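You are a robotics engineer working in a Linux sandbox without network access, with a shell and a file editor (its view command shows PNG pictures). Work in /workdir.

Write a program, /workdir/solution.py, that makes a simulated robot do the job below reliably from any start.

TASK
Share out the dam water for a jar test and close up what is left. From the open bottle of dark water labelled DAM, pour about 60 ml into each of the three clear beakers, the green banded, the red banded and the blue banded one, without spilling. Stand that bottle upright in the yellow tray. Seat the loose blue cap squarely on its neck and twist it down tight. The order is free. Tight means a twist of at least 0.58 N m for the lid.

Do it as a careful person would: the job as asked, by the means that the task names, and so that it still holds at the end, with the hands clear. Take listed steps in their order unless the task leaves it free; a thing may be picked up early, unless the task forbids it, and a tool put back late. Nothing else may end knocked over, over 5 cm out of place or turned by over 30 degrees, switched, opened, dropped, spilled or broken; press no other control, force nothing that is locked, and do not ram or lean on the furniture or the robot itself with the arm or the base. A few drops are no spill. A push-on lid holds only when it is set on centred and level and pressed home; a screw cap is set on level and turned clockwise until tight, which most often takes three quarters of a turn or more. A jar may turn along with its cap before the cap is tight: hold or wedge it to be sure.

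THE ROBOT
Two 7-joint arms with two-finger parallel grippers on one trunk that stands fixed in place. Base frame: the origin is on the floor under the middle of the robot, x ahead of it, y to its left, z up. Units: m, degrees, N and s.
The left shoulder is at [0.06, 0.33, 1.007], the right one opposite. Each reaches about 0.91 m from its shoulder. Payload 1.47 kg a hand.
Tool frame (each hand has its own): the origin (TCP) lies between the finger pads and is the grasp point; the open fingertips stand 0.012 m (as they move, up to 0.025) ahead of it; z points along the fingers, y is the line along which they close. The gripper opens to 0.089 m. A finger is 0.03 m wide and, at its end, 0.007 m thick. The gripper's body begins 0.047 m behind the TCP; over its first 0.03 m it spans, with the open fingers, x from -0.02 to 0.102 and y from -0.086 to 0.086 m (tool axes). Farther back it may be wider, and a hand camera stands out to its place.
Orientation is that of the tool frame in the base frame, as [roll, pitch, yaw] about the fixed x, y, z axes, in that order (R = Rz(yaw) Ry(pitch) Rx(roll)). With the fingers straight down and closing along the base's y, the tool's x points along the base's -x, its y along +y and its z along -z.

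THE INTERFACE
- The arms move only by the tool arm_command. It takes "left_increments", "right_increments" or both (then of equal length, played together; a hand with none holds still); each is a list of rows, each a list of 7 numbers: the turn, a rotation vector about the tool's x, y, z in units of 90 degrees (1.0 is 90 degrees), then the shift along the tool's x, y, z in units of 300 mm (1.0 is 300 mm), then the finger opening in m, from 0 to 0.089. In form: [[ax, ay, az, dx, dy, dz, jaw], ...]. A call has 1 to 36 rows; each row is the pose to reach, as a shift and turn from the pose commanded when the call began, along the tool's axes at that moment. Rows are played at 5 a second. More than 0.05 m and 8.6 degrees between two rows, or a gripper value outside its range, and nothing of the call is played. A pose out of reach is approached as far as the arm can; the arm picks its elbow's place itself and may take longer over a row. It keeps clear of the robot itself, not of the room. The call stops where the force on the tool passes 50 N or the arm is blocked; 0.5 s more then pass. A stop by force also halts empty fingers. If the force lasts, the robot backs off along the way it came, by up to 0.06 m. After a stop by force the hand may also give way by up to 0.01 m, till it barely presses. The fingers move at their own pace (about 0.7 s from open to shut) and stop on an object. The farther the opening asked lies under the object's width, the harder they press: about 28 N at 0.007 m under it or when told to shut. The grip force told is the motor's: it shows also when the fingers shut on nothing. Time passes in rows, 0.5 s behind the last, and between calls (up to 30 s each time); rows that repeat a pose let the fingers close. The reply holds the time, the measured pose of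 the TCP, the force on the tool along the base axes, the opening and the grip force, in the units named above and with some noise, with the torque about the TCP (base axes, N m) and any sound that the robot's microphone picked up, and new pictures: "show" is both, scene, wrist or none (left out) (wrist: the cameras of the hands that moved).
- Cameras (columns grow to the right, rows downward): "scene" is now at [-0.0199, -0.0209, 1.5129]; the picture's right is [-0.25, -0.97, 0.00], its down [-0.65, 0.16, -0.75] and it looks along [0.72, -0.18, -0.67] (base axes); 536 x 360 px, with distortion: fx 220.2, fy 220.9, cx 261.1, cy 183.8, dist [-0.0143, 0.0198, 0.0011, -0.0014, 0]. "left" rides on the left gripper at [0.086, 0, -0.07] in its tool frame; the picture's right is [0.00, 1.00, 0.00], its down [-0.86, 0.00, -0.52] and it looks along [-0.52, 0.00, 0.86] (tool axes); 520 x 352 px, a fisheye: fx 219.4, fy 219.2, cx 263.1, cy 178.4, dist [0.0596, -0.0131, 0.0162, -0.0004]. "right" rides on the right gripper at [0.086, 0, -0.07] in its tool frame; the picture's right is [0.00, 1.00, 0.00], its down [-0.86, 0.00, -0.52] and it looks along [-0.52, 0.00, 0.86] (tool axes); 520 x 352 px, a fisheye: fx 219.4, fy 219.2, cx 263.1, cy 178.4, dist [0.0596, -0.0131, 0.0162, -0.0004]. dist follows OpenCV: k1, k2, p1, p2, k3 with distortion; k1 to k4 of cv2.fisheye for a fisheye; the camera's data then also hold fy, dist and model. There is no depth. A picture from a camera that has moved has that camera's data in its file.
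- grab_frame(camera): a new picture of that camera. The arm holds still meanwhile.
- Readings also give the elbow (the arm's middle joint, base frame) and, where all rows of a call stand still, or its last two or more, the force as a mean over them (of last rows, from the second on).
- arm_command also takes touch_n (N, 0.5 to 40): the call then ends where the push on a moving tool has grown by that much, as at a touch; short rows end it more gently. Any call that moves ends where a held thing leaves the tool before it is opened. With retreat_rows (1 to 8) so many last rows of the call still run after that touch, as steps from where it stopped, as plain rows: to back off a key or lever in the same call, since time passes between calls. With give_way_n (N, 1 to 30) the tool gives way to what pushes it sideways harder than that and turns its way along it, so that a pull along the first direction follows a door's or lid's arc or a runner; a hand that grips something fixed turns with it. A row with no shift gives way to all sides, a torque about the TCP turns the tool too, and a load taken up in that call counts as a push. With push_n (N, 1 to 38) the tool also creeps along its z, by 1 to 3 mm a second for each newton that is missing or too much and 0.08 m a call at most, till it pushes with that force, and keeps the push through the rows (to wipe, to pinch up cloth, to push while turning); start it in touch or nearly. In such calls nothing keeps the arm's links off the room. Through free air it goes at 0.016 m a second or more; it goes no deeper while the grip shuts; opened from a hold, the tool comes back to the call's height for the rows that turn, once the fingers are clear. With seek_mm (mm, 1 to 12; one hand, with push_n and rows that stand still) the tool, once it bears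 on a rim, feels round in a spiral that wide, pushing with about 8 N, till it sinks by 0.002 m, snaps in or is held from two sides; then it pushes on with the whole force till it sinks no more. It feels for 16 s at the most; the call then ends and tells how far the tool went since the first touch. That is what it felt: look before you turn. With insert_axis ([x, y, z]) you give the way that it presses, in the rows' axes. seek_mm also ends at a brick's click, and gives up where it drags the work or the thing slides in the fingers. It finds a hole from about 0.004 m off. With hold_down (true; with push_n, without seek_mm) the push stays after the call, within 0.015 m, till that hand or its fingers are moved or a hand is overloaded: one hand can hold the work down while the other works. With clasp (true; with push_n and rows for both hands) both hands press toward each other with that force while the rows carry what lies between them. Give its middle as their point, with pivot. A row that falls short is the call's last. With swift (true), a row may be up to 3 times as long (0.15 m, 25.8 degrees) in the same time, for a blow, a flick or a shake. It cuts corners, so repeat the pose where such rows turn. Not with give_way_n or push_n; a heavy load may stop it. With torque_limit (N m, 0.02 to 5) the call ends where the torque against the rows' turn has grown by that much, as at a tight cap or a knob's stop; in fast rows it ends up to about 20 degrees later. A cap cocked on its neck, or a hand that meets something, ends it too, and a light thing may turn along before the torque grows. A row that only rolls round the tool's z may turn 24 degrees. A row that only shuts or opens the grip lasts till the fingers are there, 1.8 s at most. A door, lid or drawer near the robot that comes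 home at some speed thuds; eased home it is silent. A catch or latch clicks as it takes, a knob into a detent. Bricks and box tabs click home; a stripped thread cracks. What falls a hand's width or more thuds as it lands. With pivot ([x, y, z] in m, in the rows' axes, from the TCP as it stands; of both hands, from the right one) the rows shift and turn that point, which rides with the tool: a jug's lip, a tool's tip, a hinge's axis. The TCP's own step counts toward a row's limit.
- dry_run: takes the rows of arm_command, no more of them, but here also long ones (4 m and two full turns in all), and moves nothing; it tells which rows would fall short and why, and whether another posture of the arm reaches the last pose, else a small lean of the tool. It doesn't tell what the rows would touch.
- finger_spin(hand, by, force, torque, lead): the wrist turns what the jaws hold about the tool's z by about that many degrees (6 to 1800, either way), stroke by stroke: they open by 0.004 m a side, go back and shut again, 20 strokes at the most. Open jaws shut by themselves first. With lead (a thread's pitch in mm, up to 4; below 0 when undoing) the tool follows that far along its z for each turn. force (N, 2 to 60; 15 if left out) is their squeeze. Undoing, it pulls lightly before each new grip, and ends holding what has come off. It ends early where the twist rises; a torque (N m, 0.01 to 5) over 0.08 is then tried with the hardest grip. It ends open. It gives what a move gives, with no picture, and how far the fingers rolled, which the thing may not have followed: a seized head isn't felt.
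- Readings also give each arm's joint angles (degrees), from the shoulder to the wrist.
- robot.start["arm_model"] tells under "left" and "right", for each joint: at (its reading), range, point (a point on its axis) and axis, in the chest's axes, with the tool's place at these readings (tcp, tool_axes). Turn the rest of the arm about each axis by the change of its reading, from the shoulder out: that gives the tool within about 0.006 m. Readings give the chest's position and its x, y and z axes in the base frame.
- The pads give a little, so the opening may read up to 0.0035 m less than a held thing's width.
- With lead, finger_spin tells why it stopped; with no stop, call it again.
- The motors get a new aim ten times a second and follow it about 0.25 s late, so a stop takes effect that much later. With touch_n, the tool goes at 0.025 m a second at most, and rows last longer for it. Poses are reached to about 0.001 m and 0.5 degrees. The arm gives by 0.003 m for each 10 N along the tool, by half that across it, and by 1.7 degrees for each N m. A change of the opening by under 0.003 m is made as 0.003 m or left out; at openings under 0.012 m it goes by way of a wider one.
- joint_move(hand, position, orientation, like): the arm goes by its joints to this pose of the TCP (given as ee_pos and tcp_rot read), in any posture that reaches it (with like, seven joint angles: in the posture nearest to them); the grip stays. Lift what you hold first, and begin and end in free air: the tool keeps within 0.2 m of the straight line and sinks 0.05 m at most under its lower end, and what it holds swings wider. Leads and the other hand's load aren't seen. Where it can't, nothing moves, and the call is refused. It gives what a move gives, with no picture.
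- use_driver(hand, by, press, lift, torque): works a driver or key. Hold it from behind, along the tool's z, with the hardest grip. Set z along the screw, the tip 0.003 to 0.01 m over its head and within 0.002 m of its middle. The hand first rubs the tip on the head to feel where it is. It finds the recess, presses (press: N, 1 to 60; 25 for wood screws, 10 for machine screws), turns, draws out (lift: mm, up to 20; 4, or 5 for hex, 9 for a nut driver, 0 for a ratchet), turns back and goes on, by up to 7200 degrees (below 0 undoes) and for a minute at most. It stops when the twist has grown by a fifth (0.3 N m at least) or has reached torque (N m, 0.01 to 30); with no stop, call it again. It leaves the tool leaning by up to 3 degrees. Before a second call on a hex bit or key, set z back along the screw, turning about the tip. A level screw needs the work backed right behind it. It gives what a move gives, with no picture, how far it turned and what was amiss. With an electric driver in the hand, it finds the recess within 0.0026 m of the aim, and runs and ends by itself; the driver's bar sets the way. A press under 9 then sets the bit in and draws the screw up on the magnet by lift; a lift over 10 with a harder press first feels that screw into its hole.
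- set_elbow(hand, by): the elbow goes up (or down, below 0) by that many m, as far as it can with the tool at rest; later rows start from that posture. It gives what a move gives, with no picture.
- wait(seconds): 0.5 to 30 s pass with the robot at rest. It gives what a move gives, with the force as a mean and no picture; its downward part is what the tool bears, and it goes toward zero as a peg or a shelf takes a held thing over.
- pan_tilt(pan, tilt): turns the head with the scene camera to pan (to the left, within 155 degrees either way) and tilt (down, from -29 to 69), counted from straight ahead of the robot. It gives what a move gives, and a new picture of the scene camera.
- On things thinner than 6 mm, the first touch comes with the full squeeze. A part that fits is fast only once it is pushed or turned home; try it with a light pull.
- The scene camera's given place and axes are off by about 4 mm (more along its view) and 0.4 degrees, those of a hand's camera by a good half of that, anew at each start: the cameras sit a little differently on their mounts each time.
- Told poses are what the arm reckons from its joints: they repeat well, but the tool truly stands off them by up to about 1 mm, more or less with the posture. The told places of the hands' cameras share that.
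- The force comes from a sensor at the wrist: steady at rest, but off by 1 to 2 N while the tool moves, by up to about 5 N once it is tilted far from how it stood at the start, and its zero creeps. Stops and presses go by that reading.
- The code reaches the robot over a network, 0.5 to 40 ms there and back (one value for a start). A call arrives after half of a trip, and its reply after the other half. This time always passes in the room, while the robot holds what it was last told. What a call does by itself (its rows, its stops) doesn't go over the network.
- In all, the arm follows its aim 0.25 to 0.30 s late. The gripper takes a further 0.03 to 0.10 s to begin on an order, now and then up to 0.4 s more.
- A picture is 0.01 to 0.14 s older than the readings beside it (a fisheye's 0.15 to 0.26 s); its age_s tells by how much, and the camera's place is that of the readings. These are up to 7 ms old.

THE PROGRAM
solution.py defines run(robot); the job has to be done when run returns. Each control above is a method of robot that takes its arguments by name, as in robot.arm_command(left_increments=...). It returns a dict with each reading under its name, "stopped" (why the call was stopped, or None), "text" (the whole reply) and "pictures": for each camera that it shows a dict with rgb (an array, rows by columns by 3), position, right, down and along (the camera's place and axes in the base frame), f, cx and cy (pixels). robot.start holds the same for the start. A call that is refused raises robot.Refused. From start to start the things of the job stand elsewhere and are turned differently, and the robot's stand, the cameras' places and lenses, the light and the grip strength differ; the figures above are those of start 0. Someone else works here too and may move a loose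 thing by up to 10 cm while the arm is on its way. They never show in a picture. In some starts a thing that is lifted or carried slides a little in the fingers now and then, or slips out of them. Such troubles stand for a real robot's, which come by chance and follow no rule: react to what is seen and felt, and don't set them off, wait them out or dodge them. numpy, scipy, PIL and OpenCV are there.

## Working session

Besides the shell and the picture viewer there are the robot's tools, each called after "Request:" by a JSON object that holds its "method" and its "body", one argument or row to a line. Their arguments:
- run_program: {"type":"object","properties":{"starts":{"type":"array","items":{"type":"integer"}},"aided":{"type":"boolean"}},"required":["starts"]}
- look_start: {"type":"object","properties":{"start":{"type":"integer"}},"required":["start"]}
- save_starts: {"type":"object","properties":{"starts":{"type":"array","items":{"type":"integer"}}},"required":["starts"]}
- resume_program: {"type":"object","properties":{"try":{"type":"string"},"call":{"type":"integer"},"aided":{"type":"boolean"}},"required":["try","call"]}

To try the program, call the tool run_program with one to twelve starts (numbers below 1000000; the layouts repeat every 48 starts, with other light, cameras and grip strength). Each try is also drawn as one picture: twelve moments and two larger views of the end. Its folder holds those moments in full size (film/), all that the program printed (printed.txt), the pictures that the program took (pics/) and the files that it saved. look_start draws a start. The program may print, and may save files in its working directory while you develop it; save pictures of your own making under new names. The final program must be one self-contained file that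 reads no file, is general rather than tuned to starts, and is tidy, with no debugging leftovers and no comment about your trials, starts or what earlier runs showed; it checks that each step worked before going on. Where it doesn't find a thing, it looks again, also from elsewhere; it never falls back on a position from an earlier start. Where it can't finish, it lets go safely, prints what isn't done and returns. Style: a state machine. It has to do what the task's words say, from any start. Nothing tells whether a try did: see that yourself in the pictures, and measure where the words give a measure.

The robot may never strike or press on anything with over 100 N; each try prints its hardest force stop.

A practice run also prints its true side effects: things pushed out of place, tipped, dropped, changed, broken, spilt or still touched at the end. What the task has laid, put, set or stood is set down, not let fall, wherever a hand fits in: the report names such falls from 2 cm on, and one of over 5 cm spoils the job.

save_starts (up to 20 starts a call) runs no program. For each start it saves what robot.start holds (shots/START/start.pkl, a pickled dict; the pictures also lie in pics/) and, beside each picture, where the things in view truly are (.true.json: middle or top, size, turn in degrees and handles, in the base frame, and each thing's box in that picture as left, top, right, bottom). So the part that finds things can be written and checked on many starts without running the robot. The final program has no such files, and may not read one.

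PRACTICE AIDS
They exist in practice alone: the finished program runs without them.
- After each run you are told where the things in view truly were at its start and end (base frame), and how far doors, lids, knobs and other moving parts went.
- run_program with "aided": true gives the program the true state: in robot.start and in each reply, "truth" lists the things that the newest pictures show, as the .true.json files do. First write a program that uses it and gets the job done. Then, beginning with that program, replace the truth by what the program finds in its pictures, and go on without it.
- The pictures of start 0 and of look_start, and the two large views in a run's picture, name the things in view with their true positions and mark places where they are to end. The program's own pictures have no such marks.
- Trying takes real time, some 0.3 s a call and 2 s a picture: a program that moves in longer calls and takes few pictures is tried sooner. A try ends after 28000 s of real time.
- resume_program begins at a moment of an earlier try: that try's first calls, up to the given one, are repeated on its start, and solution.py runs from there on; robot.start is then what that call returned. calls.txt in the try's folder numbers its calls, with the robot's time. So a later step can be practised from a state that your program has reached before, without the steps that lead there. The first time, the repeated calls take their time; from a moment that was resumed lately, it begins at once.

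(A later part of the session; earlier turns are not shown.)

```bash
cd /workdir/dev; cat p0_head.py p2_model.py p3_ways.py
```

```text
"""Share out the dam water into three beakers, cap the bottle and stand it in the tray.

The job is a state machine (class Job).  Things are found in the hand cameras' pictures as
circles of known size, every move is first played through on a model of the arm, and each
share is measured by the water's edge in the beaker while it is poured.

Units: metres, degrees, newtons, millilitres.  Places are in the robot's base frame.
"""
import itertools
import math
from collections import Counter, namedtuple

import cv2
import numpy as np
from scipy.ndimage import gaussian_filter1d
from scipy.spatial.distance import cdist
from scipy.spatial.transform import Rotation

# The job
SHARE = 60.0
TIGHT = 0.58
BEAKERS = ('green', 'red', 'blue')

# The bench and the things on it; heights count from a thing's foot
BENCH = 0.88
WORK_DEPTH = 0.305          # the strip behind the front edge that is free of other equipment
BOTTLE_R, SHOULDER_H = 0.030, 0.093
RING_R, RING_H = 0.021, 0.116
NECK_R, MOUTH_H = 0.0175, 0.133
CAP_R, CAP_H = 0.021, 0.016
SEATED_H, CLOSED_H = 0.123, 0.120   # the cap's lower edge when set on and when screwed home
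BEAKER_R, BEAKER_H = 0.036, 0.090
RIM_R, RIM_H, BAND_H = 0.0352, 0.089, 0.072
WATER_R, WATER_FLOOR = 0.0325, 0.002
TRAY_HALF, TRAY_H, TRAY_FLOOR = np.array([0.13, 0.10]), 0.04, 0.003

# The hands
OPEN = 0.089
CAMERA = np.array([0.086, 0.0, -0.07])
UP = np.array([0.0, 0.0, 1.0])


# --------------------------------------------------------------------------- geometry

Pose = namedtuple('Pose', 'p R')


def turn(axis, degrees):
    """The rotation matrix about a unit axis."""
    return Rotation.from_rotvec(np.asarray(axis, float) * math.radians(degrees)).as_matrix()


def heading(degrees):
    """The level unit vector that points so many degrees left of straight ahead."""
    return np.array([math.cos(math.radians(degrees)), math.sin(math.radians(degrees)), 0.0])


def tool_frame(yaw, dip):
    """Tool axes with the fingers along a heading, dipped below level, the camera on top."""
    level = np.array([[0.0, 0.0, 1.0], [0.0, -1.0, 0.0], [1.0, 0.0, 0.0]])
    return turn(UP, yaw) @ turn([0, 1, 0], dip) @ level


def above(place, height):
    """The point at a height over the bench."""
    return np.array([place[0], place[1], BENCH + height])


def apart(a, b):
    """The level distance between two places."""
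    return math.hypot(a[0] - b[0], a[1] - b[1])


def shifted(pose, by):
    return Pose(pose.p + by, pose.R)


def carried(pose, frame):
    """A pose that is given in a frame, in the axes that the frame itself is given in."""
    return Pose(frame.p + frame.R @ pose.p, frame.R @ pose.R)


def standing(place, height, yaw):
    """The frame of an upright thing whose foot is at a height over the bench."""
    return Pose(above(place, height), turn(UP, yaw))


def between(a, b, step, swing):
    """Poses from a (left out) to b, at most `step` metres and `swing` degrees apart."""
    spin = Rotation.from_matrix(a.R.T @ b.R).as_rotvec()
    count = max(1, math.ceil(max(np.linalg.norm(b.p - a.p) / step,
                                 math.degrees(np.linalg.norm(spin)) / swing) - 1e-6))
    parts = np.arange(1, count + 1) / count
    turns = Rotation.from_rotvec(parts[:, None] * spin).as_matrix()
    return [Pose(a.p + (b.p - a.p) * t, a.R @ r) for t, r in zip(parts, turns)]


def path(route, step, swing):
    """A route's poses with as many between them as the steps need."""
    return [route[0]] + [pose for a, b in zip(route, route[1:]) for pose in between(a, b, step, swing)]


# --------------------------------------------------------------------------- foreseeing

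HOME = np.radians([10, -48, -2, 147, -19, 27, 21])   # an easy posture, the hand over the bench's edge
UNTWIST = np.array([1, 1, 0.5, 1, 1, 1, 1])            # eases the upper arm's twist, so the elbow stays up
ELBOW_RANGE = np.radians([30, 170])


class ArmModel:
    """One arm's kinematics, worked out for many postures at once."""

    def __init__(self, model, chest):
        self.at = np.radians(model['at'])
        self.low, self.high = np.radians(model['range']).T
        self.low[3], self.high[3] = ELBOW_RANGE
        self.points = np.array(model['point']) @ chest.R.T + chest.p
        self.axes = np.array(model['axis']) @ chest.R.T
        self.axes /= np.linalg.norm(self.axes, axis=1, keepdims=True)
        self.tool = carried(Pose(np.array(model['tcp']), np.array(model['tool_axes']).T), chest)

    def links(self, postures):
        """The tool's poses, a point on each joint's axis, and those axes."""
        spin, shift = np.tile(np.eye(3), (len(postures), 1, 1)), np.zeros((len(postures), 3))
        points, axes = [], []
        for point, axis, angles in zip(self.points, self.axes, (postures - self.at).T):
            points.append(spin @ point + shift)
            axes.append(spin @ axis)
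            spin = spin @ Rotation.from_rotvec(np.outer(angles, axis)).as_matrix()
            shift = points[-1] - spin @ point
        return Pose(spin @ self.tool.p + shift, spin @ self.tool.R), np.stack(points, 1), np.stack(axes, 1)

    def follow(self, postures, goals, rounds=3):
        """The postures that bring the tool to nearby goals with the least motion, and the miss."""
        for _ in range(rounds):
            tool, points, axes = self.links(postures)
            error = np.c_[goals.p - tool.p, 0.3 * np.cross(tool.R, goals.R, axis=1).sum(2) / 2]
            effect = np.concatenate([np.cross(axes, tool.p[:, None] - points), 0.3 * axes], 2)
            for _ in range(2):
                square = effect.transpose(0, 2, 1) @ effect + 1e-5 * np.eye(6)
                step = (effect @ np.linalg.solve(square, error[..., None]))[..., 0]
                at_stop = np.where(step > 0, postures >= self.high, postures <= self.low)
                if not at_stop.any():
                    break
                effect[at_stop] = 0
            step /= np.maximum(1, np.abs(step).max(1, keepdims=True) / 0.3)
            postures = np.clip(postures + step, self.low, self.high)
        return postures, np.linalg.norm(error, axis=1)

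    def postures_for(self, goals):
        """Easy postures for goals anywhere in reach, grown from the home posture."""
        postures = np.tile(HOME, (len(goals.p), 1))
        home = self.links(postures)[0]
        spin = Rotation.from_matrix(home.R.transpose(0, 2, 1) @ goals.R).as_rotvec()
        for part in np.linspace(0.1, 1, 10):
            on_way = Pose(home.p + part * (goals.p - home.p),
                          home.R @ Rotation.from_rotvec(part * spin).as_matrix())
            postures = self.follow(postures * UNTWIST, on_way, rounds=2)[0]
        return self.follow(postures, goals)[0]

    def balls(self, postures, on_tool):
        """Balls (x, y, z, radius) that cover the given ones of the tool frame, wrist and forearm."""
        tool, points, axes = self.links(postures)
        wrist, elbow = points[:, 4], points[:, 3]
        back = axes[:, 4] * np.sign(((elbow - wrist) * axes[:, 4]).sum(1, keepdims=True))
        arm = [(wrist + points[:, 6]) / 2, wrist, *(wrist + back * k for k in (0.06, 0.12, 0.18, 0.24)), elbow]
        centres = np.concatenate([on_tool[:, :3] @ tool.R.transpose(0, 2, 1) + tool.p[:, None],
                                  np.stack(arm, 1)], 1)
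        radii = np.r_[on_tool[:, 3], 0.038, 0.040, 0.046, 0.050, 0.054, 0.058, 0.070]
        return np.concatenate([centres, np.broadcast_to(radii[:, None], (*centres.shape[:2], 1))], 2)


def fingertip_balls(jaw):
    return np.array([(x, side * (jaw / 2 + 0.005), z, 0.008)
                     for x in (-0.010, 0.010) for side in (-1, 1) for z in (-0.002, 0.018)])


def hand_balls(jaw):
    """Balls that cover the finger linkages, the gripper's body, the flange and the camera."""
    knuckle = 0.042 + 0.33 * jaw
    linkage = ((jaw / 2 + 0.006, -0.022), (knuckle - 0.008, -0.040), (knuckle, -0.058), (knuckle - 0.018, -0.075))
    return np.array([(0, side * y, z, 0.015) for side in (-1, 1) for y, z in linkage]
                    + [(0, y, -0.071, 0.025) for y in (-0.028, 0, 0.028)]
                    + [(0, y, -0.110, 0.032) for y in (-0.014, 0.014)]
                    + [(0, 0, z, 0.039) for z in (-0.15, -0.185, -0.22, -0.255)]
                    + [(0.092, 0, -0.080, 0.018), (0.060, 0, -0.100, 0.016)])


LOAD_BALLS = {'cap': np.array([(0, 0, CAP_H / 2, 0.023)]),
              'bottle': np.array([(0, 0, h, BOTTLE_R + 0.001) for h in (0.031, 0.055, 0.080)]
                                 + [(0, 0, RING_H + 0.003, 0.023)]
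                                 + [(x, y, 0.008, 0.009) for x, y, _ in spokes(8) * 0.023])}


def load_balls(load, grip):
    """Balls in the tool frame that cover a thing held with a grip."""
    if load is None:
        return np.zeros((0, 4))
    balls = LOAD_BALLS[load]
    return np.c_[(balls[:, :3] - grip.p) @ grip.R, balls[:, 3]]


def corner_distance(a, b):
    """The distance from a solid that a point lies beyond by a and b in two square directions."""
    return np.hypot(np.maximum(a, 0), np.maximum(b, 0)) + np.minimum(np.maximum(a, b), 0)


class Room:
    """Where the bench and the things on it were last seen."""

    DRUMS = {'bottle': ((BOTTLE_R, SHOULDER_H + 0.007), (CAP_R, CLOSED_H + CAP_H)), 'cap': ((CAP_R, CAP_H),),
             **{colour: ((BEAKER_R, BEAKER_H),) for colour in BEAKERS}}

    def __init__(self):
        self.edge = None
        self.places = {}
        self.worths = {}
        self.changes = 0

    def note(self, name, seen):
        """Take a sighting in, unless a better one has shown the thing at the same place."""
        moved = name in self.places and apart(seen.place, self.places[name]) > (0.035 if name == 'tray' else 0.02)
        if moved:
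            self.changes += 1
        if moved or name not in self.places or seen.worth > 0.7 * self.worths[name]:
            self.places[name], self.worths[name] = np.array(seen.place), seen.worth

    def beyond_tray(self, points):
        """How far points lie outside the tray's walls; below zero within them."""
        x, y, yaw = self.places['tray']
        beyond = np.abs((np.asarray(points)[..., :2] - (x, y)) @ turn(UP, yaw)[:2, :2]) - TRAY_HALF
        return corner_distance(beyond[..., 0], beyond[..., 1])

    def gaps(self, balls):
        """Each ball's gap to each obstacle, by the obstacle's name."""
        x, y, z, radius = np.moveaxis(balls, -1, 0)
        height, back = z - BENCH, self.edge + WORK_DEPTH
        gaps = {'bench': corner_distance(self.edge - 0.01 - x, height),
                'equipment': np.minimum(corner_distance(back - x, height - 0.14),
                                        corner_distance(back + 0.09 - x, height - 0.45))}
        for name, place in self.places.items():
            if name == 'tray':
                gaps[name] = corner_distance(np.abs(self.beyond_tray(balls) + 0.004) - 0.008, height - TRAY_H)
            else:
                level = np.hypot(x - place[0], y - place[1])
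                gaps[name] = np.min([corner_distance(level - r, height - h) for r, h in self.DRUMS[name]], 0)
        return {name: gap - radius for name, gap in gaps.items()}


# One way of doing a step: the tool's poses, a bonus for a favoured way, and what the step needs to know
Way = namedtuple('Way', 'route bonus detail')
Plan = namedtuple('Plan', 'worth route detail posture')
LEAST_GAP = 0.003


def stacked(poses):
    return Pose(np.array([pose.p for pose in poses]), np.array([pose.R for pose in poses]))


def foresee(room, hand, ways, start, jaw, load=None, grip=None, touches=(), other=None):
    """Play ways through on the arm's model; plans for those that are clear and in reach, best first.

    The arm starts from 'here', or by a 'swing' of its joints to a way's first pose, or is
    only imagined 'there'.  The fingertips and the load may come up to the things in `touches`.
    """
    ways, model = list(ways), hand.model
    if not ways:
        return []
    paths = [path([hand.pose, *way.route] if start == 'here' else way.route, 0.03, 10) for way in ways]
    near = np.r_[fingertip_balls(jaw), load_balls(load, grip)]
    on_tool = np.r_[near, hand_balls(jaw)]
    others = other.balls(with_load=False) if other else np.zeros((0, 4))
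    least = {}

    def mind_gaps(which, postures):
        balls = model.balls(postures, on_tool)
        gaps = {name: gap[:, len(near) if name in ('bench', *touches) else 0:]
                for name, gap in room.gaps(balls).items()}
        centres = balls[..., :3].reshape(-1, 3)
        close = others[((others[:, :3] > centres.min(0) - 0.16) & (others[:, :3] < centres.max(0) + 0.16)).all(1)]
        if len(close):
            gaps['arm'] = (cdist(centres, close[:, :3]) - close[:, 3]).min(1).reshape(len(balls), -1) - balls[..., 3]
        for name, gap in gaps.items():
            so_far = least.setdefault(name, np.ones(len(ways)))
            so_far[which] = np.minimum(so_far[which], gap.min(1))

    alive = np.arange(len(ways))
    if start == 'here':
        first = np.tile(hand.posture, (len(ways), 1))
    else:
        first = model.postures_for(stacked([poses[0] for poses in paths]))
    if start == 'swing':
        for part in np.linspace(0.1, 0.9, 9):
            mind_gaps(alive, hand.posture + part * (first - hand.posture))
    postures, lengths = first.copy(), np.array([len(poses) for poses in paths])
    sound, margin, travel = np.ones(len(ways), bool), np.ones(len(ways)), np.zeros(len(ways))
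    for k in range(1 if start == 'here' else 0, lengths.max()):
        alive = np.flatnonzero(sound & (lengths > k))
        if not len(alive):
            break
        after, miss = model.follow(postures[alive], stacked([paths[i][k] for i in alive]), rounds=4)
        step = np.abs(after - postures[alive]).max(1)
        postures[alive] = after
        travel[alive] += step + 4 * np.maximum(step - 0.25, 0)
        margin[alive] = np.minimum(margin[alive], np.minimum(after - model.low, model.high - after).min(1))
        mind_gaps(alive, after)
        sound[alive] = (miss < 0.002) & (step < 0.6)
        sound &= np.min(list(least.values()), 0) > LEAST_GAP
    crowding = sum(np.maximum(1 - gap / 0.045, 0) ** 2 + 2 * np.maximum(1 - gap / 0.012, 0) for gap in least.values())
    worth = np.array([way.bonus for way in ways]) - 2 * crowding - np.maximum(1 - margin / 0.4, 0) ** 2 - 0.08 * travel
    plans = [Plan(worth[i], ways[i].route, ways[i].detail, first[i]) for i in np.flatnonzero(sound)]
    return sorted(plans, key=lambda plan: -plan.worth)


# --------------------------------------------------------------------------- ways of doing the steps

def side_grip(dip, height):
    """The tool's pose in the frame of a bottle that it holds by the body."""
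    return Pose(np.array([-0.003, 0.0, height]), tool_frame(0, dip))


def top_grip(lean):
    """The tool's pose in the frame of a cap that it holds from above with its fingertips."""
    frame = tool_frame(0, 90 - lean)
    return Pose(UP * (0.010 + 0.015 * math.sin(math.radians(lean))) - frame[:, 2] * 0.016, frame)


# Grips with their bonuses.  The low, level one keeps the camera out of the other hand's way.
CARRY_GRIPS = ((side_grip(22, 0.062), 0.0), (side_grip(14, 0.062), -0.5), (side_grip(28, 0.066), -0.7))
STEADY_GRIPS = ((side_grip(5, 0.048), 0.0),)
CAP_GRIPS = ((top_grip(0), 0.0), (top_grip(15), -1.5), (top_grip(30), -2.0))
CAP_JAW = 0.062
CARRY_H = 0.105         # at this height a load passes over the beakers
FREE_H = 0.21           # and at this one a hand may swing
LOOK_POINT = np.array([0.025, 0.0, 0.085])   # in the tool frame: in full view, also past a held cap
POURING_HAND = np.r_[fingertip_balls(2 * BOTTLE_R), hand_balls(2 * BOTTLE_R)]
PEEK_TILT, GAUGE_TILT = 30, 74

# The water that stays in the bottle at a tilt
TILTS = (40, 46, 52, 58, 61, 64, 67, 70, 73, 76, 79, 82, 85, 88, 91, 94, 99)
KEPT = (284, 277, 268, 254, 246, 235, 221, 204, 181, 156, 130, 104, 79, 56, 35, 17, 0)
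DWELL = 2.5             # seconds that a burst stays at its steepest

Grasp = namedtuple('Grasp', 'place grip')
Spout = namedtuple('Spout', 'beaker yaw towards lift')


def kept_at(tilt):
    return float(np.interp(tilt, TILTS, KEPT))


def tilt_keeping(water):
    return float(np.interp(water, KEPT[::-1], TILTS[::-1]))


def lagging(poured):
    """What the bottle still holds beyond what it keeps, when a burst has poured so much."""
    return 4.0 + 0.2 * poured


def way_in(at, yaw, back, up):
    """The high pose and the near one by which a hand comes to a pose, or leaves it."""
    near = shifted(at, UP * up - heading(yaw) * back)
    return Pose(above(near.p, FREE_H) - heading(yaw) * 0.03, at.R), near


def ways_to_grasp(hand, place, grips, lift):
    """Routes (high, near, at, lifted) that bring the open fingers round the standing bottle."""
    for (grip, bonus), swerve, slope in itertools.product(grips, range(-60, 61, 15), ((0.07, 0.03), (0.04, 0.09))):
        yaw = hand.bearing(place) + swerve
        at = carried(grip, standing(place, 0.0, yaw))
        yield Way([*way_in(at, yaw, *slope), at, shifted(at, UP * lift)], bonus - 2 * slope[1], Grasp(place, grip))


def ways_to_set(hand, grip, place, floor=0.0, bonus=0.0):
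    """Routes (over, at, near, high) that set a load down and leave it."""
    for swerve, slope in itertools.product(range(-60, 61, 15), ((0.07, 0.03), (0.04, 0.09))):
        yaw = hand.bearing(place) + swerve
        at = carried(grip, standing(place, floor, yaw))
        route = [shifted(at, UP * (CARRY_H - floor)), at, *way_in(at, yaw, *slope)[::-1]]
        yield Way(route, bonus - 2 * slope[1], Grasp(place, grip))


def ways_from_above(hand, place, top, height, grips):
    """Routes (high, two looks a quarter turn apart, near, at) to a cap's foot at a height.

    In both looks the circle at the height `top` lies at the same point of the tool frame.
    """
    bearing = hand.bearing(place)
    for (grip, bonus), swerve, lean, quarter in itertools.product(grips, range(-90, 91, 30), (0, 12), (-90, 90)):
        at = carried(grip, standing(place, height, bearing + swerve))
        frame = turn(heading(bearing - 90), lean) @ at.R
        first, second = (Pose(above(place, top) - axes @ LOOK_POINT, axes) for axes in (frame @ turn(UP, quarter), frame))
        high = Pose(above(first.p, FREE_H) - heading(bearing) * 0.05, first.R)
        yield Way([high, first, second, shifted(at, UP * 0.025), at], bonus - lean / 40, Grasp(place, grip))


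def ways_to_wait(hand, grip, place):
    """Routes that lift the cap and hold it on the hand's own side of the bottle."""
    for height, aside, yaw in itertools.product((0.16, 0.20), (0.18, 0.24), range(-60, 61, 30)):
        clear = Pose(above(hand.pose.p, height) - heading(hand.bearing(hand.pose.p)) * 0.05, hand.pose.R)
        waiting = carried(grip, standing((place[0] - 0.02, place[1] + hand.side * aside), FREE_H - 0.025, yaw))
        yield Way([shifted(hand.pose, UP * 0.02), clear, waiting], hand.side * yaw / 300, None)


def tipped(grip, place, spout, tilt, high=False):
    """The tool's pose with the bottle tilted and its lip over the middle of the beaker at a place.

    The lip is as low as lets hand and bottle clear the rim; or else high, and drawn back from the beaker.
    """
    towards = heading(spout.towards)
    tip = turn(np.cross(UP, towards), tilt)
    from_lip = carried(grip, Pose(-tip @ (towards * NECK_R + UP * MOUTH_H), tip @ turn(UP, spout.yaw)))
    balls = np.r_[POURING_HAND, load_balls('bottle', grip)]
    from_lip = shifted(from_lip, -towards * (0.04 if high else 0.008))
    centres, reach = from_lip.p + balls[:, :3] @ from_lip.R.T, balls[:, 3] + 0.012
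    beside = 0.0 if high else 4 * np.maximum(np.hypot(centres[:, 0], centres[:, 1]) - BEAKER_R - 0.8 * reach, 0)
    height = BEAKER_H + spout.lift + (reach - centres[:, 2] - beside).max()
    return shifted(from_lip, above(place, height))


def ways_to_pour(hand, grip, beaker, place, last):
    """Routes (upright, peek, then ever steeper) that tip the bottle over a beaker up to a last tilt."""
    bonuses = {45: -0.6, 60: 0.0, 75: -0.2, 90: -1.0}
    for swerve, side, aside, lift in itertools.product(range(-60, 61, 15), (-1, 1), bonuses, (0.0, 0.02)):
        yaw = hand.bearing(place) + swerve
        spout = Spout(beaker, yaw, yaw + side * aside, lift)
        route = [tipped(grip, place, spout, tilt, high=True) for tilt in (0, PEEK_TILT)]
        route += [tipped(grip, place, spout, tilt) for tilt in np.linspace(TILTS[0], last, 7)]
        yield Way(route, bonuses[aside] - 40 * lift, spout)
```

```bash
cd /workdir/dev; cat p4_hand.py p5_job.py | head -400
```

```text
# --------------------------------------------------------------------------- moving

class Stuck(Exception):
    """A step can't be done as things stand."""


class Hand:
    """One arm of the robot: its readings, what it holds, and its moves to poses of the base frame."""

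    WIDTHS = {'bottle': 2 * BOTTLE_R, 'cap': 2 * CAP_R}

    def __init__(self, robot, name):
        start = robot.start
        chest = Pose(np.array(start['chest position']), np.array(start['chest axes']).T)
        self.robot, self.name, self.side = robot, name, 1 if name == 'left' else -1
        self.model = ArmModel(start['arm_model'][name], chest)
        self.jaw, self.load, self.grip = OPEN, None, None
        self.drum, self.drum_offset = None, None
        self.note(start)

    def note(self, reply):
        """Take this arm's readings from a reply."""
        angles = reply[f'{self.name}_tcp_rot']
        self.pose = Pose(np.array(reply[f'{self.name}_ee_pos']),
                         Rotation.from_euler('xyz', angles, degrees=True).as_matrix())
        self.posture = np.radians(reply[f'{self.name}_joint angles'])
        self.width = reply[f'{self.name}_width']
        if self.load and not self.holds(self.load):
            lost, self.load = self.load, None
            raise Stuck(f'the {lost} has left the {self.name} hand')
        return reply

    def holds(self, thing):
        return -0.005 < self.width - self.WIDTHS[thing] < 0.003

    def bearing(self, place):
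        """The heading from the shoulder to a place."""
        shoulder = self.model.points[0]
        return math.degrees(math.atan2(place[1] - shoulder[1], place[0] - shoulder[0]))

    def frame_for(self, grip):
        """The pose of a thing that the hand has in a grip."""
        axes = self.pose.R @ grip.R.T
        return Pose(self.pose.p - axes @ grip.p, axes)

    def load_height(self):
        """How high over the bench the held thing's foot is."""
        return self.frame_for(self.grip).p[2] - BENCH

    def balls(self, with_load=True):
        on_tool = np.r_[fingertip_balls(self.width), hand_balls(self.width),
                        load_balls(self.load if with_load else None, self.grip)]
        balls = self.model.balls(self.posture[None], on_tool)[0]
        balls[:len(on_tool), :3] = on_tool[:, :3] @ self.pose.R.T + self.pose.p
        return balls

    def rows(self, poses):
        here = self.pose
        rows = [np.r_[Rotation.from_matrix(here.R.T @ pose.R).as_rotvec() / (math.pi / 2),
                      (pose.p - here.p) @ here.R / 0.3, self.jaw].tolist() for pose in poses]
        return {f'{self.name}_increments': rows}

    def play(self, poses, **options):
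        return self.note(self.robot.arm_command(**self.rows(poses), **options))

    def reaches(self, route):
        return 'every row is in reach' in self.robot.dry_run(**self.rows(route))['text']

    def move(self, *route, step=0.03, swing=7.0, rest=1, within=0.008):
        """Go through free air along straight lines."""
        poses = path([self.pose, *route], step, swing)[1:] + [route[-1]] * rest
        for first in range(0, len(poses), 36):
            stopped = self.play(poses[first:first + 36])['stopped']
            if stopped:
                raise Stuck(f'the {self.name} hand was stopped: {stopped}')
        if np.linalg.norm(self.pose.p - route[-1].p) > within:
            raise Stuck(f'the {self.name} hand fell short')

    def swing(self, pose, posture=None):
        """Go by the joints from one free pose to another."""
        if posture is None:
            posture = self.model.postures_for(stacked([pose]))[0]
        if np.abs(posture - self.posture).max() > 0.03:
            angles = Rotation.from_matrix(pose.R).as_euler('xyz', degrees=True)
            self.note(self.robot.joint_move(hand=self.name, position=pose.p.tolist(), orientation=angles.tolist(),
                                            like=np.degrees(posture).tolist()))

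    def lower(self, by):
        """Go down gently until something bears the tool; whether anything did."""
        poses = between(self.pose, shifted(self.pose, -UP * by), 0.0015, 1)
        return bool(self.play(poses, touch_n=4)['stopped'])

    def set_jaw(self, jaw):
        self.jaw = jaw
        self.play([self.pose] * 3)

    def close_on(self, thing, grip, drum=None):
        """Grip a thing; with the name of its blue drum, also note where the camera sees that."""
        self.set_jaw(self.WIDTHS[thing] - 0.015)
        if not self.holds(thing):
            raise Stuck(f'the {self.name} hand has not got the {thing}')
        self.load, self.grip, self.drum = thing, grip, drum
        if drum:
            self.drum_offset = self.see_drum(self.picture())

    def see_drum(self, picture):
        offset = see_held(picture, self.frame_for(self.grip), self.drum)
        if offset is None:
            raise Stuck(f'the {self.load} is not seen between the fingers')
        return offset

    def has_slid(self, picture):
        """Whether the load has slid in the fingers; if so, the grip is brought up to date."""
        slide = self.see_drum(picture) - self.drum_offset
        sight = UP * BLUE_DRUMS[self.drum][0] - self.grip.p - self.grip.R @ CAMERA
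        in_depth = sight * (slide @ sight) / (sight @ sight)
        if np.linalg.norm(slide - 0.7 * in_depth) < 0.0015:
            return False
        print(f'  the {self.load} has slid by {1000 * np.linalg.norm(slide):.0f} mm', np.round(slide * 1000, 1))
        self.grip = shifted(self.grip, -slide * (1, 0, 1))
        return True

    def twists_by(self, torque):
        """Whether what is between the fingers withstands a clockwise torque without turning far."""
        jaw = self.jaw
        self.set_jaw(0.02)
        start, twist = self.pose, 0.0
        rest = np.array(self.play([start] * 3)[f'{self.name}_moment'])
        for _ in range(10):
            reply = self.play([Pose(self.pose.p, self.pose.R @ turn(UP, 0.7))] * 3)
            twist = (rest - reply[f'{self.name}_moment']) @ start.R[:, 2]
            print(f'  twist {twist:.2f}')
            if twist > torque:
                break
        self.set_jaw(jaw)
        return twist > torque

    def let_go(self, jaw=OPEN):
        self.load = None
        self.set_jaw(jaw)

    def wait(self, seconds):
        self.note(self.robot.wait(seconds=seconds))

    def picture(self):
        return self.robot.grab_frame(camera=self.name)['pictures'][self.name]


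# --------------------------------------------------------------------------- the job

VIEWPOINTS = (((0.47, 0.28, 1.18), 35), ((0.53, 0.16, 1.20), 45), ((0.53, 0.50, 1.20), 45))
PARKED = ((0.38, 0.58, 1.20), 35)
BURST = 40.0
TWIST = 0.72
HANDING_OVER = -4.5     # the worth of an errand that has to be left to the other hand
LEAST_THREAD = 100      # a cap that binds after fewer degrees is cocked
VISITS = {'survey': 6, 'recover': 6, 'take_bottle': 14, 'pour': 14}


Station = namedtuple('Station', 'worth capper grips')


def mirrored(hand, spot):
    """A pose that is given for the left hand as place and dip, for either hand."""
    (x, y, z), dip = spot
    return Pose(np.array([x, hand.side * y, z]), tool_frame(0, dip))


def best_at_places(plans):
    """The best worth among the plans for each place."""
    return {tuple(plan.detail.place): plan.worth for plan in reversed(plans)}


def true_centre(looks, height):
    """A circle's place from two looks (tool pose, eye, place as seen) with the tool rolled between.

    The camera sits a little off its told place.  That error turns with the tool; the circle doesn't.
    """
    design, seen = [], []
    for pose, eye, place in looks:
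        sight = above(place, height) - eye
        onto_level = np.eye(3) - np.outer(sight, UP) / sight[2]
        design.append(np.c_[np.eye(2), (onto_level @ pose.R)[:2, :2]])
        seen.append(place)
    fit = np.linalg.solve(np.concatenate(design), np.concatenate(seen))
    return fit[:2], float(np.linalg.norm(fit[2:]))


class Job:
    """The state machine: each state is a method that does one step and names the next state."""

    def __init__(self, robot):
        self.robot = robot
        self.hands = [Hand(robot, 'right'), Hand(robot, 'left')]
        self.room = Room()
        self.shares = dict.fromkeys(BEAKERS, 0.0)
        self.water, self.gauged = KEPT[1], False    # until some of it is gauged, the most there can be
        self.cap, self.turned = 'loose', 0.0
        self.carrier = self.capper = self.cap_grips = self.way_out = None

    def run(self):
        state, visits = 'survey', Counter()
        while state != 'finish':
            visits[state] += 1
            if visits[state] > VISITS.get(state, 5):
                if state == 'recover':
                    break
                visits['recover'] = VISITS['recover'] - 1
                self.attempt('recover')
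                break
            state = self.attempt(state)
        self.report()

    def attempt(self, state):
        print(state)
        try:
            return getattr(self, state)()
        except (Stuck, self.robot.Refused) as trouble:
            print(f'  {trouble}')
            return 'recover'

    def report(self):
        missing = [f'the {beaker} beaker has {self.shares[beaker]:.0f} ml' for beaker in self.unfilled()]
        missing += [] if self.cap == 'tight' else ['the cap is not tight']
        missing += [] if self.in_tray() else ['the bottle is not in the tray']
        print('Not done: ' + '; '.join(missing) if missing else 'Done.')

    # ----- what is known

    def unfilled(self):
        return [beaker for beaker in BEAKERS if self.shares[beaker] < SHARE - 8]

    def in_tray(self):
        places = self.room.places
        return 'bottle' in places and 'tray' in places and self.room.beyond_tray(places['bottle']) < -0.04

    def other(self, hand):
        return self.hands[1 - self.hands.index(hand)]

    def next_step(self):
        """The state that goes on with the job while both hands are empty."""
        if self.unfilled():
            return 'take_bottle'
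        if self.cap == 'tight':
            return 'withdraw' if self.in_tray() else 'take_bottle'
        stations = self.capping_stations([self.room.places['bottle']])
        if not stations:
            return 'take_bottle'
        _, self.capper, self.cap_grips = stations.popitem()[1]
        return 'take_cap' if self.cap == 'loose' else 'steady_bottle'

    # ----- looking

    def view(self, hand):
        return View(hand.picture(), hand.balls())

    def drum(self):
        return 'bottle' if self.cap == 'loose' else 'closed'

    def take_in(self, view):
        """Note the things that stand in a view; their sightings by name."""
        room, held = self.room, [hand.load for hand in self.hands]
        box = (room.edge, room.edge + WORK_DEPTH, -0.8, 0.8)
        seen = see_beakers(view, box, room.places)
        if 'bottle' not in held or 'bottle' in room.places:
            seen['bottle'] = see_blue(view, box, self.drum())
        if 'cap' not in held and self.cap == 'loose':
            seen['cap'] = see_blue(view, box, 'cap')
        tray, fit = see_tray([view], box)
        seen['tray'] = Sighting(tray, fit) if fit > 0.62 else None
        seen = {name: sighted for name, sighted in seen.items() if sighted}
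        for name, sighted in seen.items():
            room.note(name, sighted)
        return seen

    def look(self, hand):
        """Take a hand's picture in; a slide of the carried bottle counts as a change of the room."""
        view = self.view(hand)
        if hand.load and hand.drum and hand.has_slid(view.pic) and hand.load == 'bottle':
            self.room.changes += 1
        return self.take_in(view)

    def still_there(self, hand, name, place, within):
        """Look; whether a thing is seen within a distance of its place and nothing has been moved."""
        changes = self.room.changes
        seen = self.look(hand).get(name)
        if seen is None:
            raise Stuck(f'the {name} is not in sight')
        self.room.places[name] = seen.place
        return self.room.changes == changes and apart(seen.place, place) < within

    # ----- planning

    def imagine(self, hand, ways, jaw, **load):
        return foresee(self.room, hand, ways, 'there', jaw, **load)

    def plan(self, hand, ways, start, jaw, touches):
        """The best way from where the hand is, or None."""
        plans = foresee(self.room, hand, ways, start, jaw, hand.load, hand.grip, touches, self.other(hand))
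        return next((plan for plan in plans[:6] if start == 'swing' or hand.reaches(plan.route)), None)

    def plan_approach(self, hand, ways, jaw, touches):
        """Swing a parked hand near a thing and look at it; then the best of its ways from there."""
        if hand.load is None and hand.pose.p[2] > BENCH + FREE_H - 0.01:
            plan = self.plan(hand, ways(), 'swing', jaw, touches)
            if plan:
                hand.swing(plan.route[0], plan.posture)
                self.look(hand)
        plan = self.plan(hand, ways(), 'here', jaw, touches)
        if plan is None:
            raise Stuck(f'the {hand.name} hand has no clear way to the {touches[0]}')
        if hand.load is None and hand.jaw != jaw:
            hand.set_jaw(jaw)
        return plan

    def free_spots(self):
        """Places on the front of the bench with room round them."""
        room = self.room
        others = [place for name, place in room.places.items() if name != 'tray']
        spots = itertools.product(room.edge + np.array([0.045, 0.075, 0.11, 0.15]), np.arange(-0.40, 0.45, 0.035))
        return [spot for spot in spots
                if room.beyond_tray(spot) > 0.055 and all(apart(spot, place) > 0.095 for place in others)]

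    def grasp_worths(self, hand, spots, grips, lift):
        ways = (way for spot in spots for way in ways_to_grasp(hand, spot, grips, lift))
        return best_at_places(self.imagine(hand, ways, OPEN, touches=('bottle',)))

    def capping_stations(self, spots):
        """The spots where one hand can cap the bottle while the other steadies it.

        If there is none, then those where a leaning hand can at least seat the cap.
        """
        stations = self.stations_for(spots, CAP_GRIPS)
        return stations or (self.stations_for(spots, CAP_GRIPS[-1:]) if self.cap == 'loose' else {})

    def stations_for(self, spots, grips):
        stations = {}
        for capper in self.hands:
            fetch = 0.0
            if self.cap == 'loose':
                ways = ways_from_above(capper, self.room.places['cap'], CAP_H, 0.0, grips)
                fetch = max((plan.worth for plan in self.imagine(capper, ways, CAP_JAW, touches=('cap',))), default=None)
            if fetch is None:
                continue
            near = [spot for spot in spots if apart(spot, capper.model.points[0]) < 0.85]
            ways = (way for spot in near for way in ways_from_above(capper, spot, CLOSED_H + CAP_H, CLOSED_H, grips[:1]))
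            caps = best_at_places(self.imagine(capper, ways, CAP_JAW, touches=('bottle',)))
            for spot, hold in self.grasp_worths(self.other(capper), caps, STEADY_GRIPS, 0.0).items():
                station = Station(fetch + caps[spot] + hold, capper, grips)
                if spot not in stations or station.worth > stations[spot].worth:
                    stations[spot] = station
        return stations

    def pouring_ways(self, hand, grip, beaker):
        last = tilt_keeping(self.water + self.shares[beaker] - SHARE - (25 if self.gauged else 85))
        return ways_to_pour(hand, grip, beaker, self.room.places[beaker], last)

    def tray_ways(self, hand, grip):
        x, y, yaw = self.room.places['tray']
        for offset in itertools.product((0.0, -0.035, 0.035), (0.0, -0.02, 0.02)):
            place = (x, y) + turn(UP, yaw)[:2, :2] @ offset
            yield from ways_to_set(hand, grip, place, TRAY_FLOOR, -15 * math.hypot(*offset))

    def fitness(self, hand):
        """How well a hand can take the bottle and do with it what is left to do."""
        grasps = self.grasp_worths(hand, [self.room.places['bottle']], CARRY_GRIPS, CARRY_H)
        load = {'load': 'bottle', 'grip': CARRY_GRIPS[0][0]}
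        errands = [self.imagine(hand, self.pouring_ways(hand, load['grip'], beaker), 2 * BOTTLE_R,
                                touches=(beaker,), **load) for beaker in self.unfilled()]
        if self.cap == 'tight':
            errands.append(self.imagine(hand, self.tray_ways(hand, load['grip']), OPEN, touches=('bottle',), **load))
        worths = [max(plans[0].worth, HANDING_OVER + 1) if plans else HANDING_OVER for plans in errands]
        return max(grasps.values(), default=-math.inf) + sum(worths)

    # ----- parts of steps

    def park(self, hand):
        hand.swing(mirrored(hand, PARKED))

    def back_off(self, hand):
        """Draw a hand back along its fingers, then up and towards its own shoulder, as far as it goes."""
        if hand.load is None and hand.jaw < CAP_JAW:
            hand.set_jaw(CAP_JAW if hand.pose.R[2, 2] < -0.8 else OPEN)
        if hand.pose.p[2] < BENCH + 0.17:
            hand.move(shifted(hand.pose, -hand.pose.R[:, 2] * 0.04), within=1.0)
        for height, inward, aside in ((0.17, 0.03, 0.0), (FREE_H + 0.02, 0.07, 0.06)):
            pose = hand.pose
            if pose.p[2] < BENCH + height:
                by = np.array([0, hand.side * aside, 0]) - heading(hand.bearing(pose.p)) * inward
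                hand.move(Pose(above(pose.p + by, height), pose.R), within=1.0)

    def grasp_bottle(self, hand, grips, lift):
        """Bring the open fingers round the bottle, looking on the way; the plan, or None if it has moved."""
        places = self.room.places
        plan = self.plan_approach(hand, lambda: ways_to_grasp(hand, places['bottle'], grips, lift), OPEN, ('bottle',))
        high, near, at, _ = plan.route
        hand.move(high, near)
        if self.still_there(hand, 'bottle', plan.detail.place, 0.012):
```

```bash
cd /workdir/dev; cat p4_hand.py p5_job.py | tail -n +401
```

```text
            hand.move(shifted(at, np.r_[places['bottle'] - plan.detail.place, 0]), step=0.015)
            offset = see_held(hand.picture(), hand.frame_for(plan.detail.grip), self.drum())
            if offset is not None and np.linalg.norm(offset) < 0.016:
                return plan
        hand.move(near, high)
        return None

    def come_over(self, hand, name, top, height, grips):
        """Centre the hand over a round thing by two looks; (pose to go down to, grip), or None."""
        places = self.room.places
        plan = self.plan_approach(hand, lambda: ways_from_above(hand, places[name], top, height, grips),
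                                  CAP_JAW, (name,))
        high, first, second, near, at = plan.route

        def aimed(pose):
            return shifted(pose, np.r_[places[name] - plan.detail.place, 0])

        looks = []
        for route in ((high, first), (second,)):
            hand.move(*map(aimed, route), rest=2)
            if not self.still_there(hand, name, places[name], 0.012):
                hand.move(high)
                return None
            looks.append((hand.pose, hand.pose.p + hand.pose.R @ CAMERA, places[name]))
        places[name], error = true_centre(looks, top)
        if error > 0.008:
            hand.move(high)
            return None
        grip = hand.grip if hand.load else plan.detail.grip
        at = shifted(aimed(at), at.R @ grip.R.T @ (grip.p - plan.detail.grip.p))
        hand.move(shifted(at, near.p - plan.route[-1].p), step=0.02, rest=2)
        return at, grip

    def put_down(self, hand, plan):
        """Carry the load to a plan's place, lower it until it stands, let go and leave."""
        over, at, near, high = plan.route
        load = hand.load
        hand.move(over, shifted(at, UP * 0.010), step=0.02)
        if not hand.lower(0.022):
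            hand.move(over)
            raise Stuck(f'nothing bears the {load}')
        hand.let_go()
        self.room.note(load, Sighting(plan.detail.place, 0.0))
        hand.move(near, high)
        self.look(hand)

    # ----- the states

    def survey(self):
        """Find everything anew with both hands' cameras, from more viewpoints if need be."""
        room = self.room = Room()
        wanted = {'bottle', 'tray', *BEAKERS} | ({'cap'} if self.cap == 'loose' else set())
        for viewpoint in VIEWPOINTS:
            for hand in self.hands:
                hand.swing(mirrored(hand, viewpoint))
            views = [self.view(hand) for hand in self.hands]
            room.edge = room.edge or see_bench_edge(views)
            for view in views:
                self.take_in(view)
            tray, fit = see_tray(views, (room.edge, room.edge + WORK_DEPTH, -0.8, 0.8))
            if fit > 0.55:
                room.note('tray', Sighting(tray, fit))
            if wanted <= set(room.places):
                return self.next_step()
        raise Stuck('not found: ' + ', '.join(sorted(wanted - set(room.places))))

    def take_bottle(self):
        """Pick the bottle up with the hand that can do most with it."""
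        hand = self.carrier = max(self.hands, key=self.fitness)
        self.park(self.other(hand))
        plan = self.grasp_bottle(hand, CARRY_GRIPS, CARRY_H)
        if plan is None:
            return 'take_bottle'
        hand.close_on('bottle', plan.detail.grip, self.drum())
        del self.room.places['bottle']
        hand.move(shifted(hand.pose, UP * CARRY_H), step=0.015)
        self.look(hand)
        return 'pour' if self.unfilled() else 'stand_in_tray' if self.cap == 'tight' else 'set_down'

    def pour(self):
        """Give one beaker its share, taking the hardest one in reach first, while the tilt is least."""
        hand, places = self.carrier, self.room.places
        plans = [self.plan(hand, self.pouring_ways(hand, hand.grip, beaker), 'here', hand.width, (beaker,))
                 for beaker in self.unfilled()]
        plan = min(filter(None, plans), key=lambda plan: plan.worth, default=None)
        if plan is None:
            return 'set_down'
        spout, (upright, peek) = plan.detail, plan.route[:2]
        aimed = places[spout.beaker]
        hand.move(upright, peek, step=0.02, swing=5)
        try:
            if self.still_there(hand, spout.beaker, aimed, 0.012):
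                self.fill(hand, spout)
        finally:
            if hand.load:
                hand.move(peek, upright, step=0.02)
        return 'pour'

    def fill(self, hand, spout):
        """Pour in bursts; after each the bottle is tipped back and the water in the beaker is read."""
        beaker, place = spout.beaker, self.room.places[spout.beaker]
        tilt = TILTS[0]

        def tip(to, swing):
            nonlocal tilt
            tilts = np.linspace(tilt, to, max(1, math.ceil(abs(to - tilt) / swing)) + 1)[1:]
            hand.move(*(tipped(hand.grip, place, spout, each) for each in tilts), swing=8)
            tilt = to

        hand.move(tipped(hand.grip, place, spout, tilt), step=0.02, swing=5)
        try:
            for _ in range(8):
                before = self.shares[beaker]
                wanted = min(SHARE - before, BURST)
                if wanted < 4:
                    break
                steepest = tilt_keeping(self.water - wanted - lagging(wanted))
                tip(max(tilt, tilt_keeping(self.water + 10)), 4)
                tip(steepest, 1.2)
                hand.wait(DWELL)
                tip(min(steepest - 10, GAUGE_TILT), 4)
                hand.wait(1.5)
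                view = self.view(hand)
                hand.has_slid(view.pic)
                seen = see_water(view, place)
                print(f'  {beaker}: steepest {steepest:.1f}, expected {before + wanted:.1f}, seen {seen}')
                poured = wanted if seen is None else max(seen - before, 0.0)
                self.gauged = self.gauged or (seen is not None and poured > 20)
                self.shares[beaker] += poured
                self.water = kept_at(steepest) + lagging(poured)
        finally:
            if hand.load:
                tip(TILTS[0], 5)

    def set_down(self):
        """Stand the bottle on the bench where it can be capped, or else where the other hand can take it."""
        hand, spots = self.carrier, self.free_spots()
        if self.unfilled() or self.cap == 'tight':
            worths = self.grasp_worths(self.other(hand), spots, CARRY_GRIPS[:1], CARRY_H)
        else:
            worths = {spot: station.worth for spot, station in self.capping_stations(spots).items()}
        ways = (way for spot, worth in worths.items() for way in ways_to_set(hand, hand.grip, spot, bonus=worth))
        plan = self.plan(hand, ways, 'here', OPEN, ('bottle',))
        if plan is None:
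            raise Stuck('no place to set the bottle down')
        self.put_down(hand, plan)
        return self.next_step()

    def take_cap(self):
        """Pick the cap up squarely and hold it ready beside the bottle."""
        hand = self.capper
        self.park(self.other(hand))
        found = self.come_over(hand, 'cap', CAP_H, 0.0, self.cap_grips)
        if found is None:
            return self.next_step()
        at, grip = found
        hand.move(at, step=0.008, rest=2)
        hand.close_on('cap', grip, 'cap')
        del self.room.places['cap']
        plan = self.plan(hand, ways_to_wait(hand, grip, self.room.places['bottle']), 'here', hand.width, ('cap',))
        if plan is None:
            raise Stuck('no way to carry the cap')
        hand.move(*plan.route, step=0.02)
        return 'steady_bottle'

    def steady_bottle(self):
        """Hold the standing bottle low down, so that it can't shift or turn under the cap."""
        hand = self.other(self.capper)
        if self.capper.load is None:
            self.park(self.capper)
        plan = self.grasp_bottle(hand, STEADY_GRIPS, 0.0)
        if plan is None:
            return 'steady_bottle'
        hand.close_on('bottle', plan.detail.grip)
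        self.way_out = plan.route[1::-1]
        return 'seat_cap' if self.cap == 'loose' else 'tighten'

    def seat_cap(self):
        """Lower the cap onto the neck and press it on."""
        hand = self.capper
        found = self.come_over(hand, 'bottle', RING_H, SEATED_H, ((hand.grip, 0.0),))
        if found is None:
            return 'seat_cap'
        at, _ = found
        near = hand.pose
        hand.move(shifted(at, UP * (MOUTH_H - SEATED_H + 0.004)), step=0.005, rest=2)
        hand.lower(MOUTH_H - SEATED_H + 0.010)
        down = (-UP @ hand.pose.R).tolist()
        for feeling in ({}, {'seek_mm': 4}):
            print(f'  cap at {hand.load_height():.4f}')
            hand.play([hand.pose] * 6, push_n=7, insert_axis=down, **feeling)
            hand.has_slid(hand.picture())
            print(f'  cap at {hand.load_height():.4f}')
            if hand.load_height() < SEATED_H + 0.004:
                hand.let_go(CAP_JAW)
                self.cap, self.turned = 'seated', 0.0
                break
        hand.move(shifted(near, UP * 0.02), step=0.015)
        if self.cap == 'loose':
            return 'seat_cap'
        return 'tighten' if self.cap_grips is CAP_GRIPS else 'leave_bottle'

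    def tighten(self):
        """Screw the cap down until the wrist feels the twist."""
        hand = self.capper
        found = self.come_over(hand, 'bottle', SEATED_H + CAP_H, SEATED_H, CAP_GRIPS[:1])
        if found is None:
            return 'tighten'
        near = hand.pose
        hand.move(found[0], step=0.008, rest=2)
        for _ in range(3):
            reply = hand.note(self.robot.finger_spin(hand=hand.name, by=540, force=20, torque=TWIST, lead=3))
            self.turned += reply['fingers rolled']
            print('  ' + ' / '.join(reply['text'].split('\n')[-3:]))
            if 'rose to the torque' in reply['text'] and hand.twists_by(TIGHT + 0.06):
                self.cap = 'tight'
                break
        hand.let_go(CAP_JAW)
        hand.move(shifted(near, UP * 0.02), step=0.015)
        return 'leave_bottle' if self.cap == 'tight' else 'tighten'

    def leave_bottle(self):
        """Take first the upper hand away from the standing bottle, then the one that steadies it."""
        holder = self.other(self.capper)
        self.back_off(self.capper)
        self.park(self.capper)
        holder.let_go()
        holder.move(*self.way_out)
        return self.next_step()

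    def stand_in_tray(self):
        """Carry the closed bottle to the tray, look at the tray again, and stand the bottle in it."""
        hand = self.carrier
        self.look(hand)
        plan = self.plan(hand, self.tray_ways(hand, hand.grip), 'here', OPEN, ('bottle',))
        if plan is None:
            return 'set_down'
        over, changes = plan.route[0], self.room.changes
        short_of = [pose for pose in between(hand.pose, over, 0.02, 5) if apart(pose.p, over.p) > 0.2]
        if short_of:
            hand.move(short_of[-1])
            self.look(hand)
        if self.room.changes != changes:
            return 'stand_in_tray'
        self.put_down(hand, plan)
        return self.next_step()

    def withdraw(self):
        """Take the hands away and see that the closed bottle stands in the tray."""
        hand = min(self.hands, key=lambda hand: apart(hand.pose.p, self.room.places['bottle']))
        self.park(self.other(hand))
        hand.swing(Pose(np.array([0.47, self.room.places['bottle'][1], 1.18]), tool_frame(0, 35)))
        if 'bottle' not in self.look(hand):
            return 'survey'
        return 'finish' if self.in_tray() else self.next_step()

    def recover(self):
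        """Lift the hands clear and put down what they carry, to start afresh."""
        for hand in sorted(self.hands, key=lambda hand: -hand.pose.p[2]):
            if hand.load and hand.load_height() < 0.004:
                hand.let_go(CAP_JAW if hand.load == 'cap' else OPEN)
            if hand.load != 'bottle':
                self.back_off(hand)
        for hand in sorted(self.hands, key=lambda hand: hand.load is not None):
            if hand.load:
                ways = (way for spot in self.free_spots() for way in ways_to_set(hand, hand.grip, spot))
                plan = self.plan(hand, ways, 'here', OPEN, (hand.load,))
                if plan is None:
                    raise Stuck(f'no place to put the {hand.load} down')
                self.put_down(hand, plan)
            hand.let_go()
            self.park(hand)
        return 'survey'


def run(robot):
    Job(robot).run()
```

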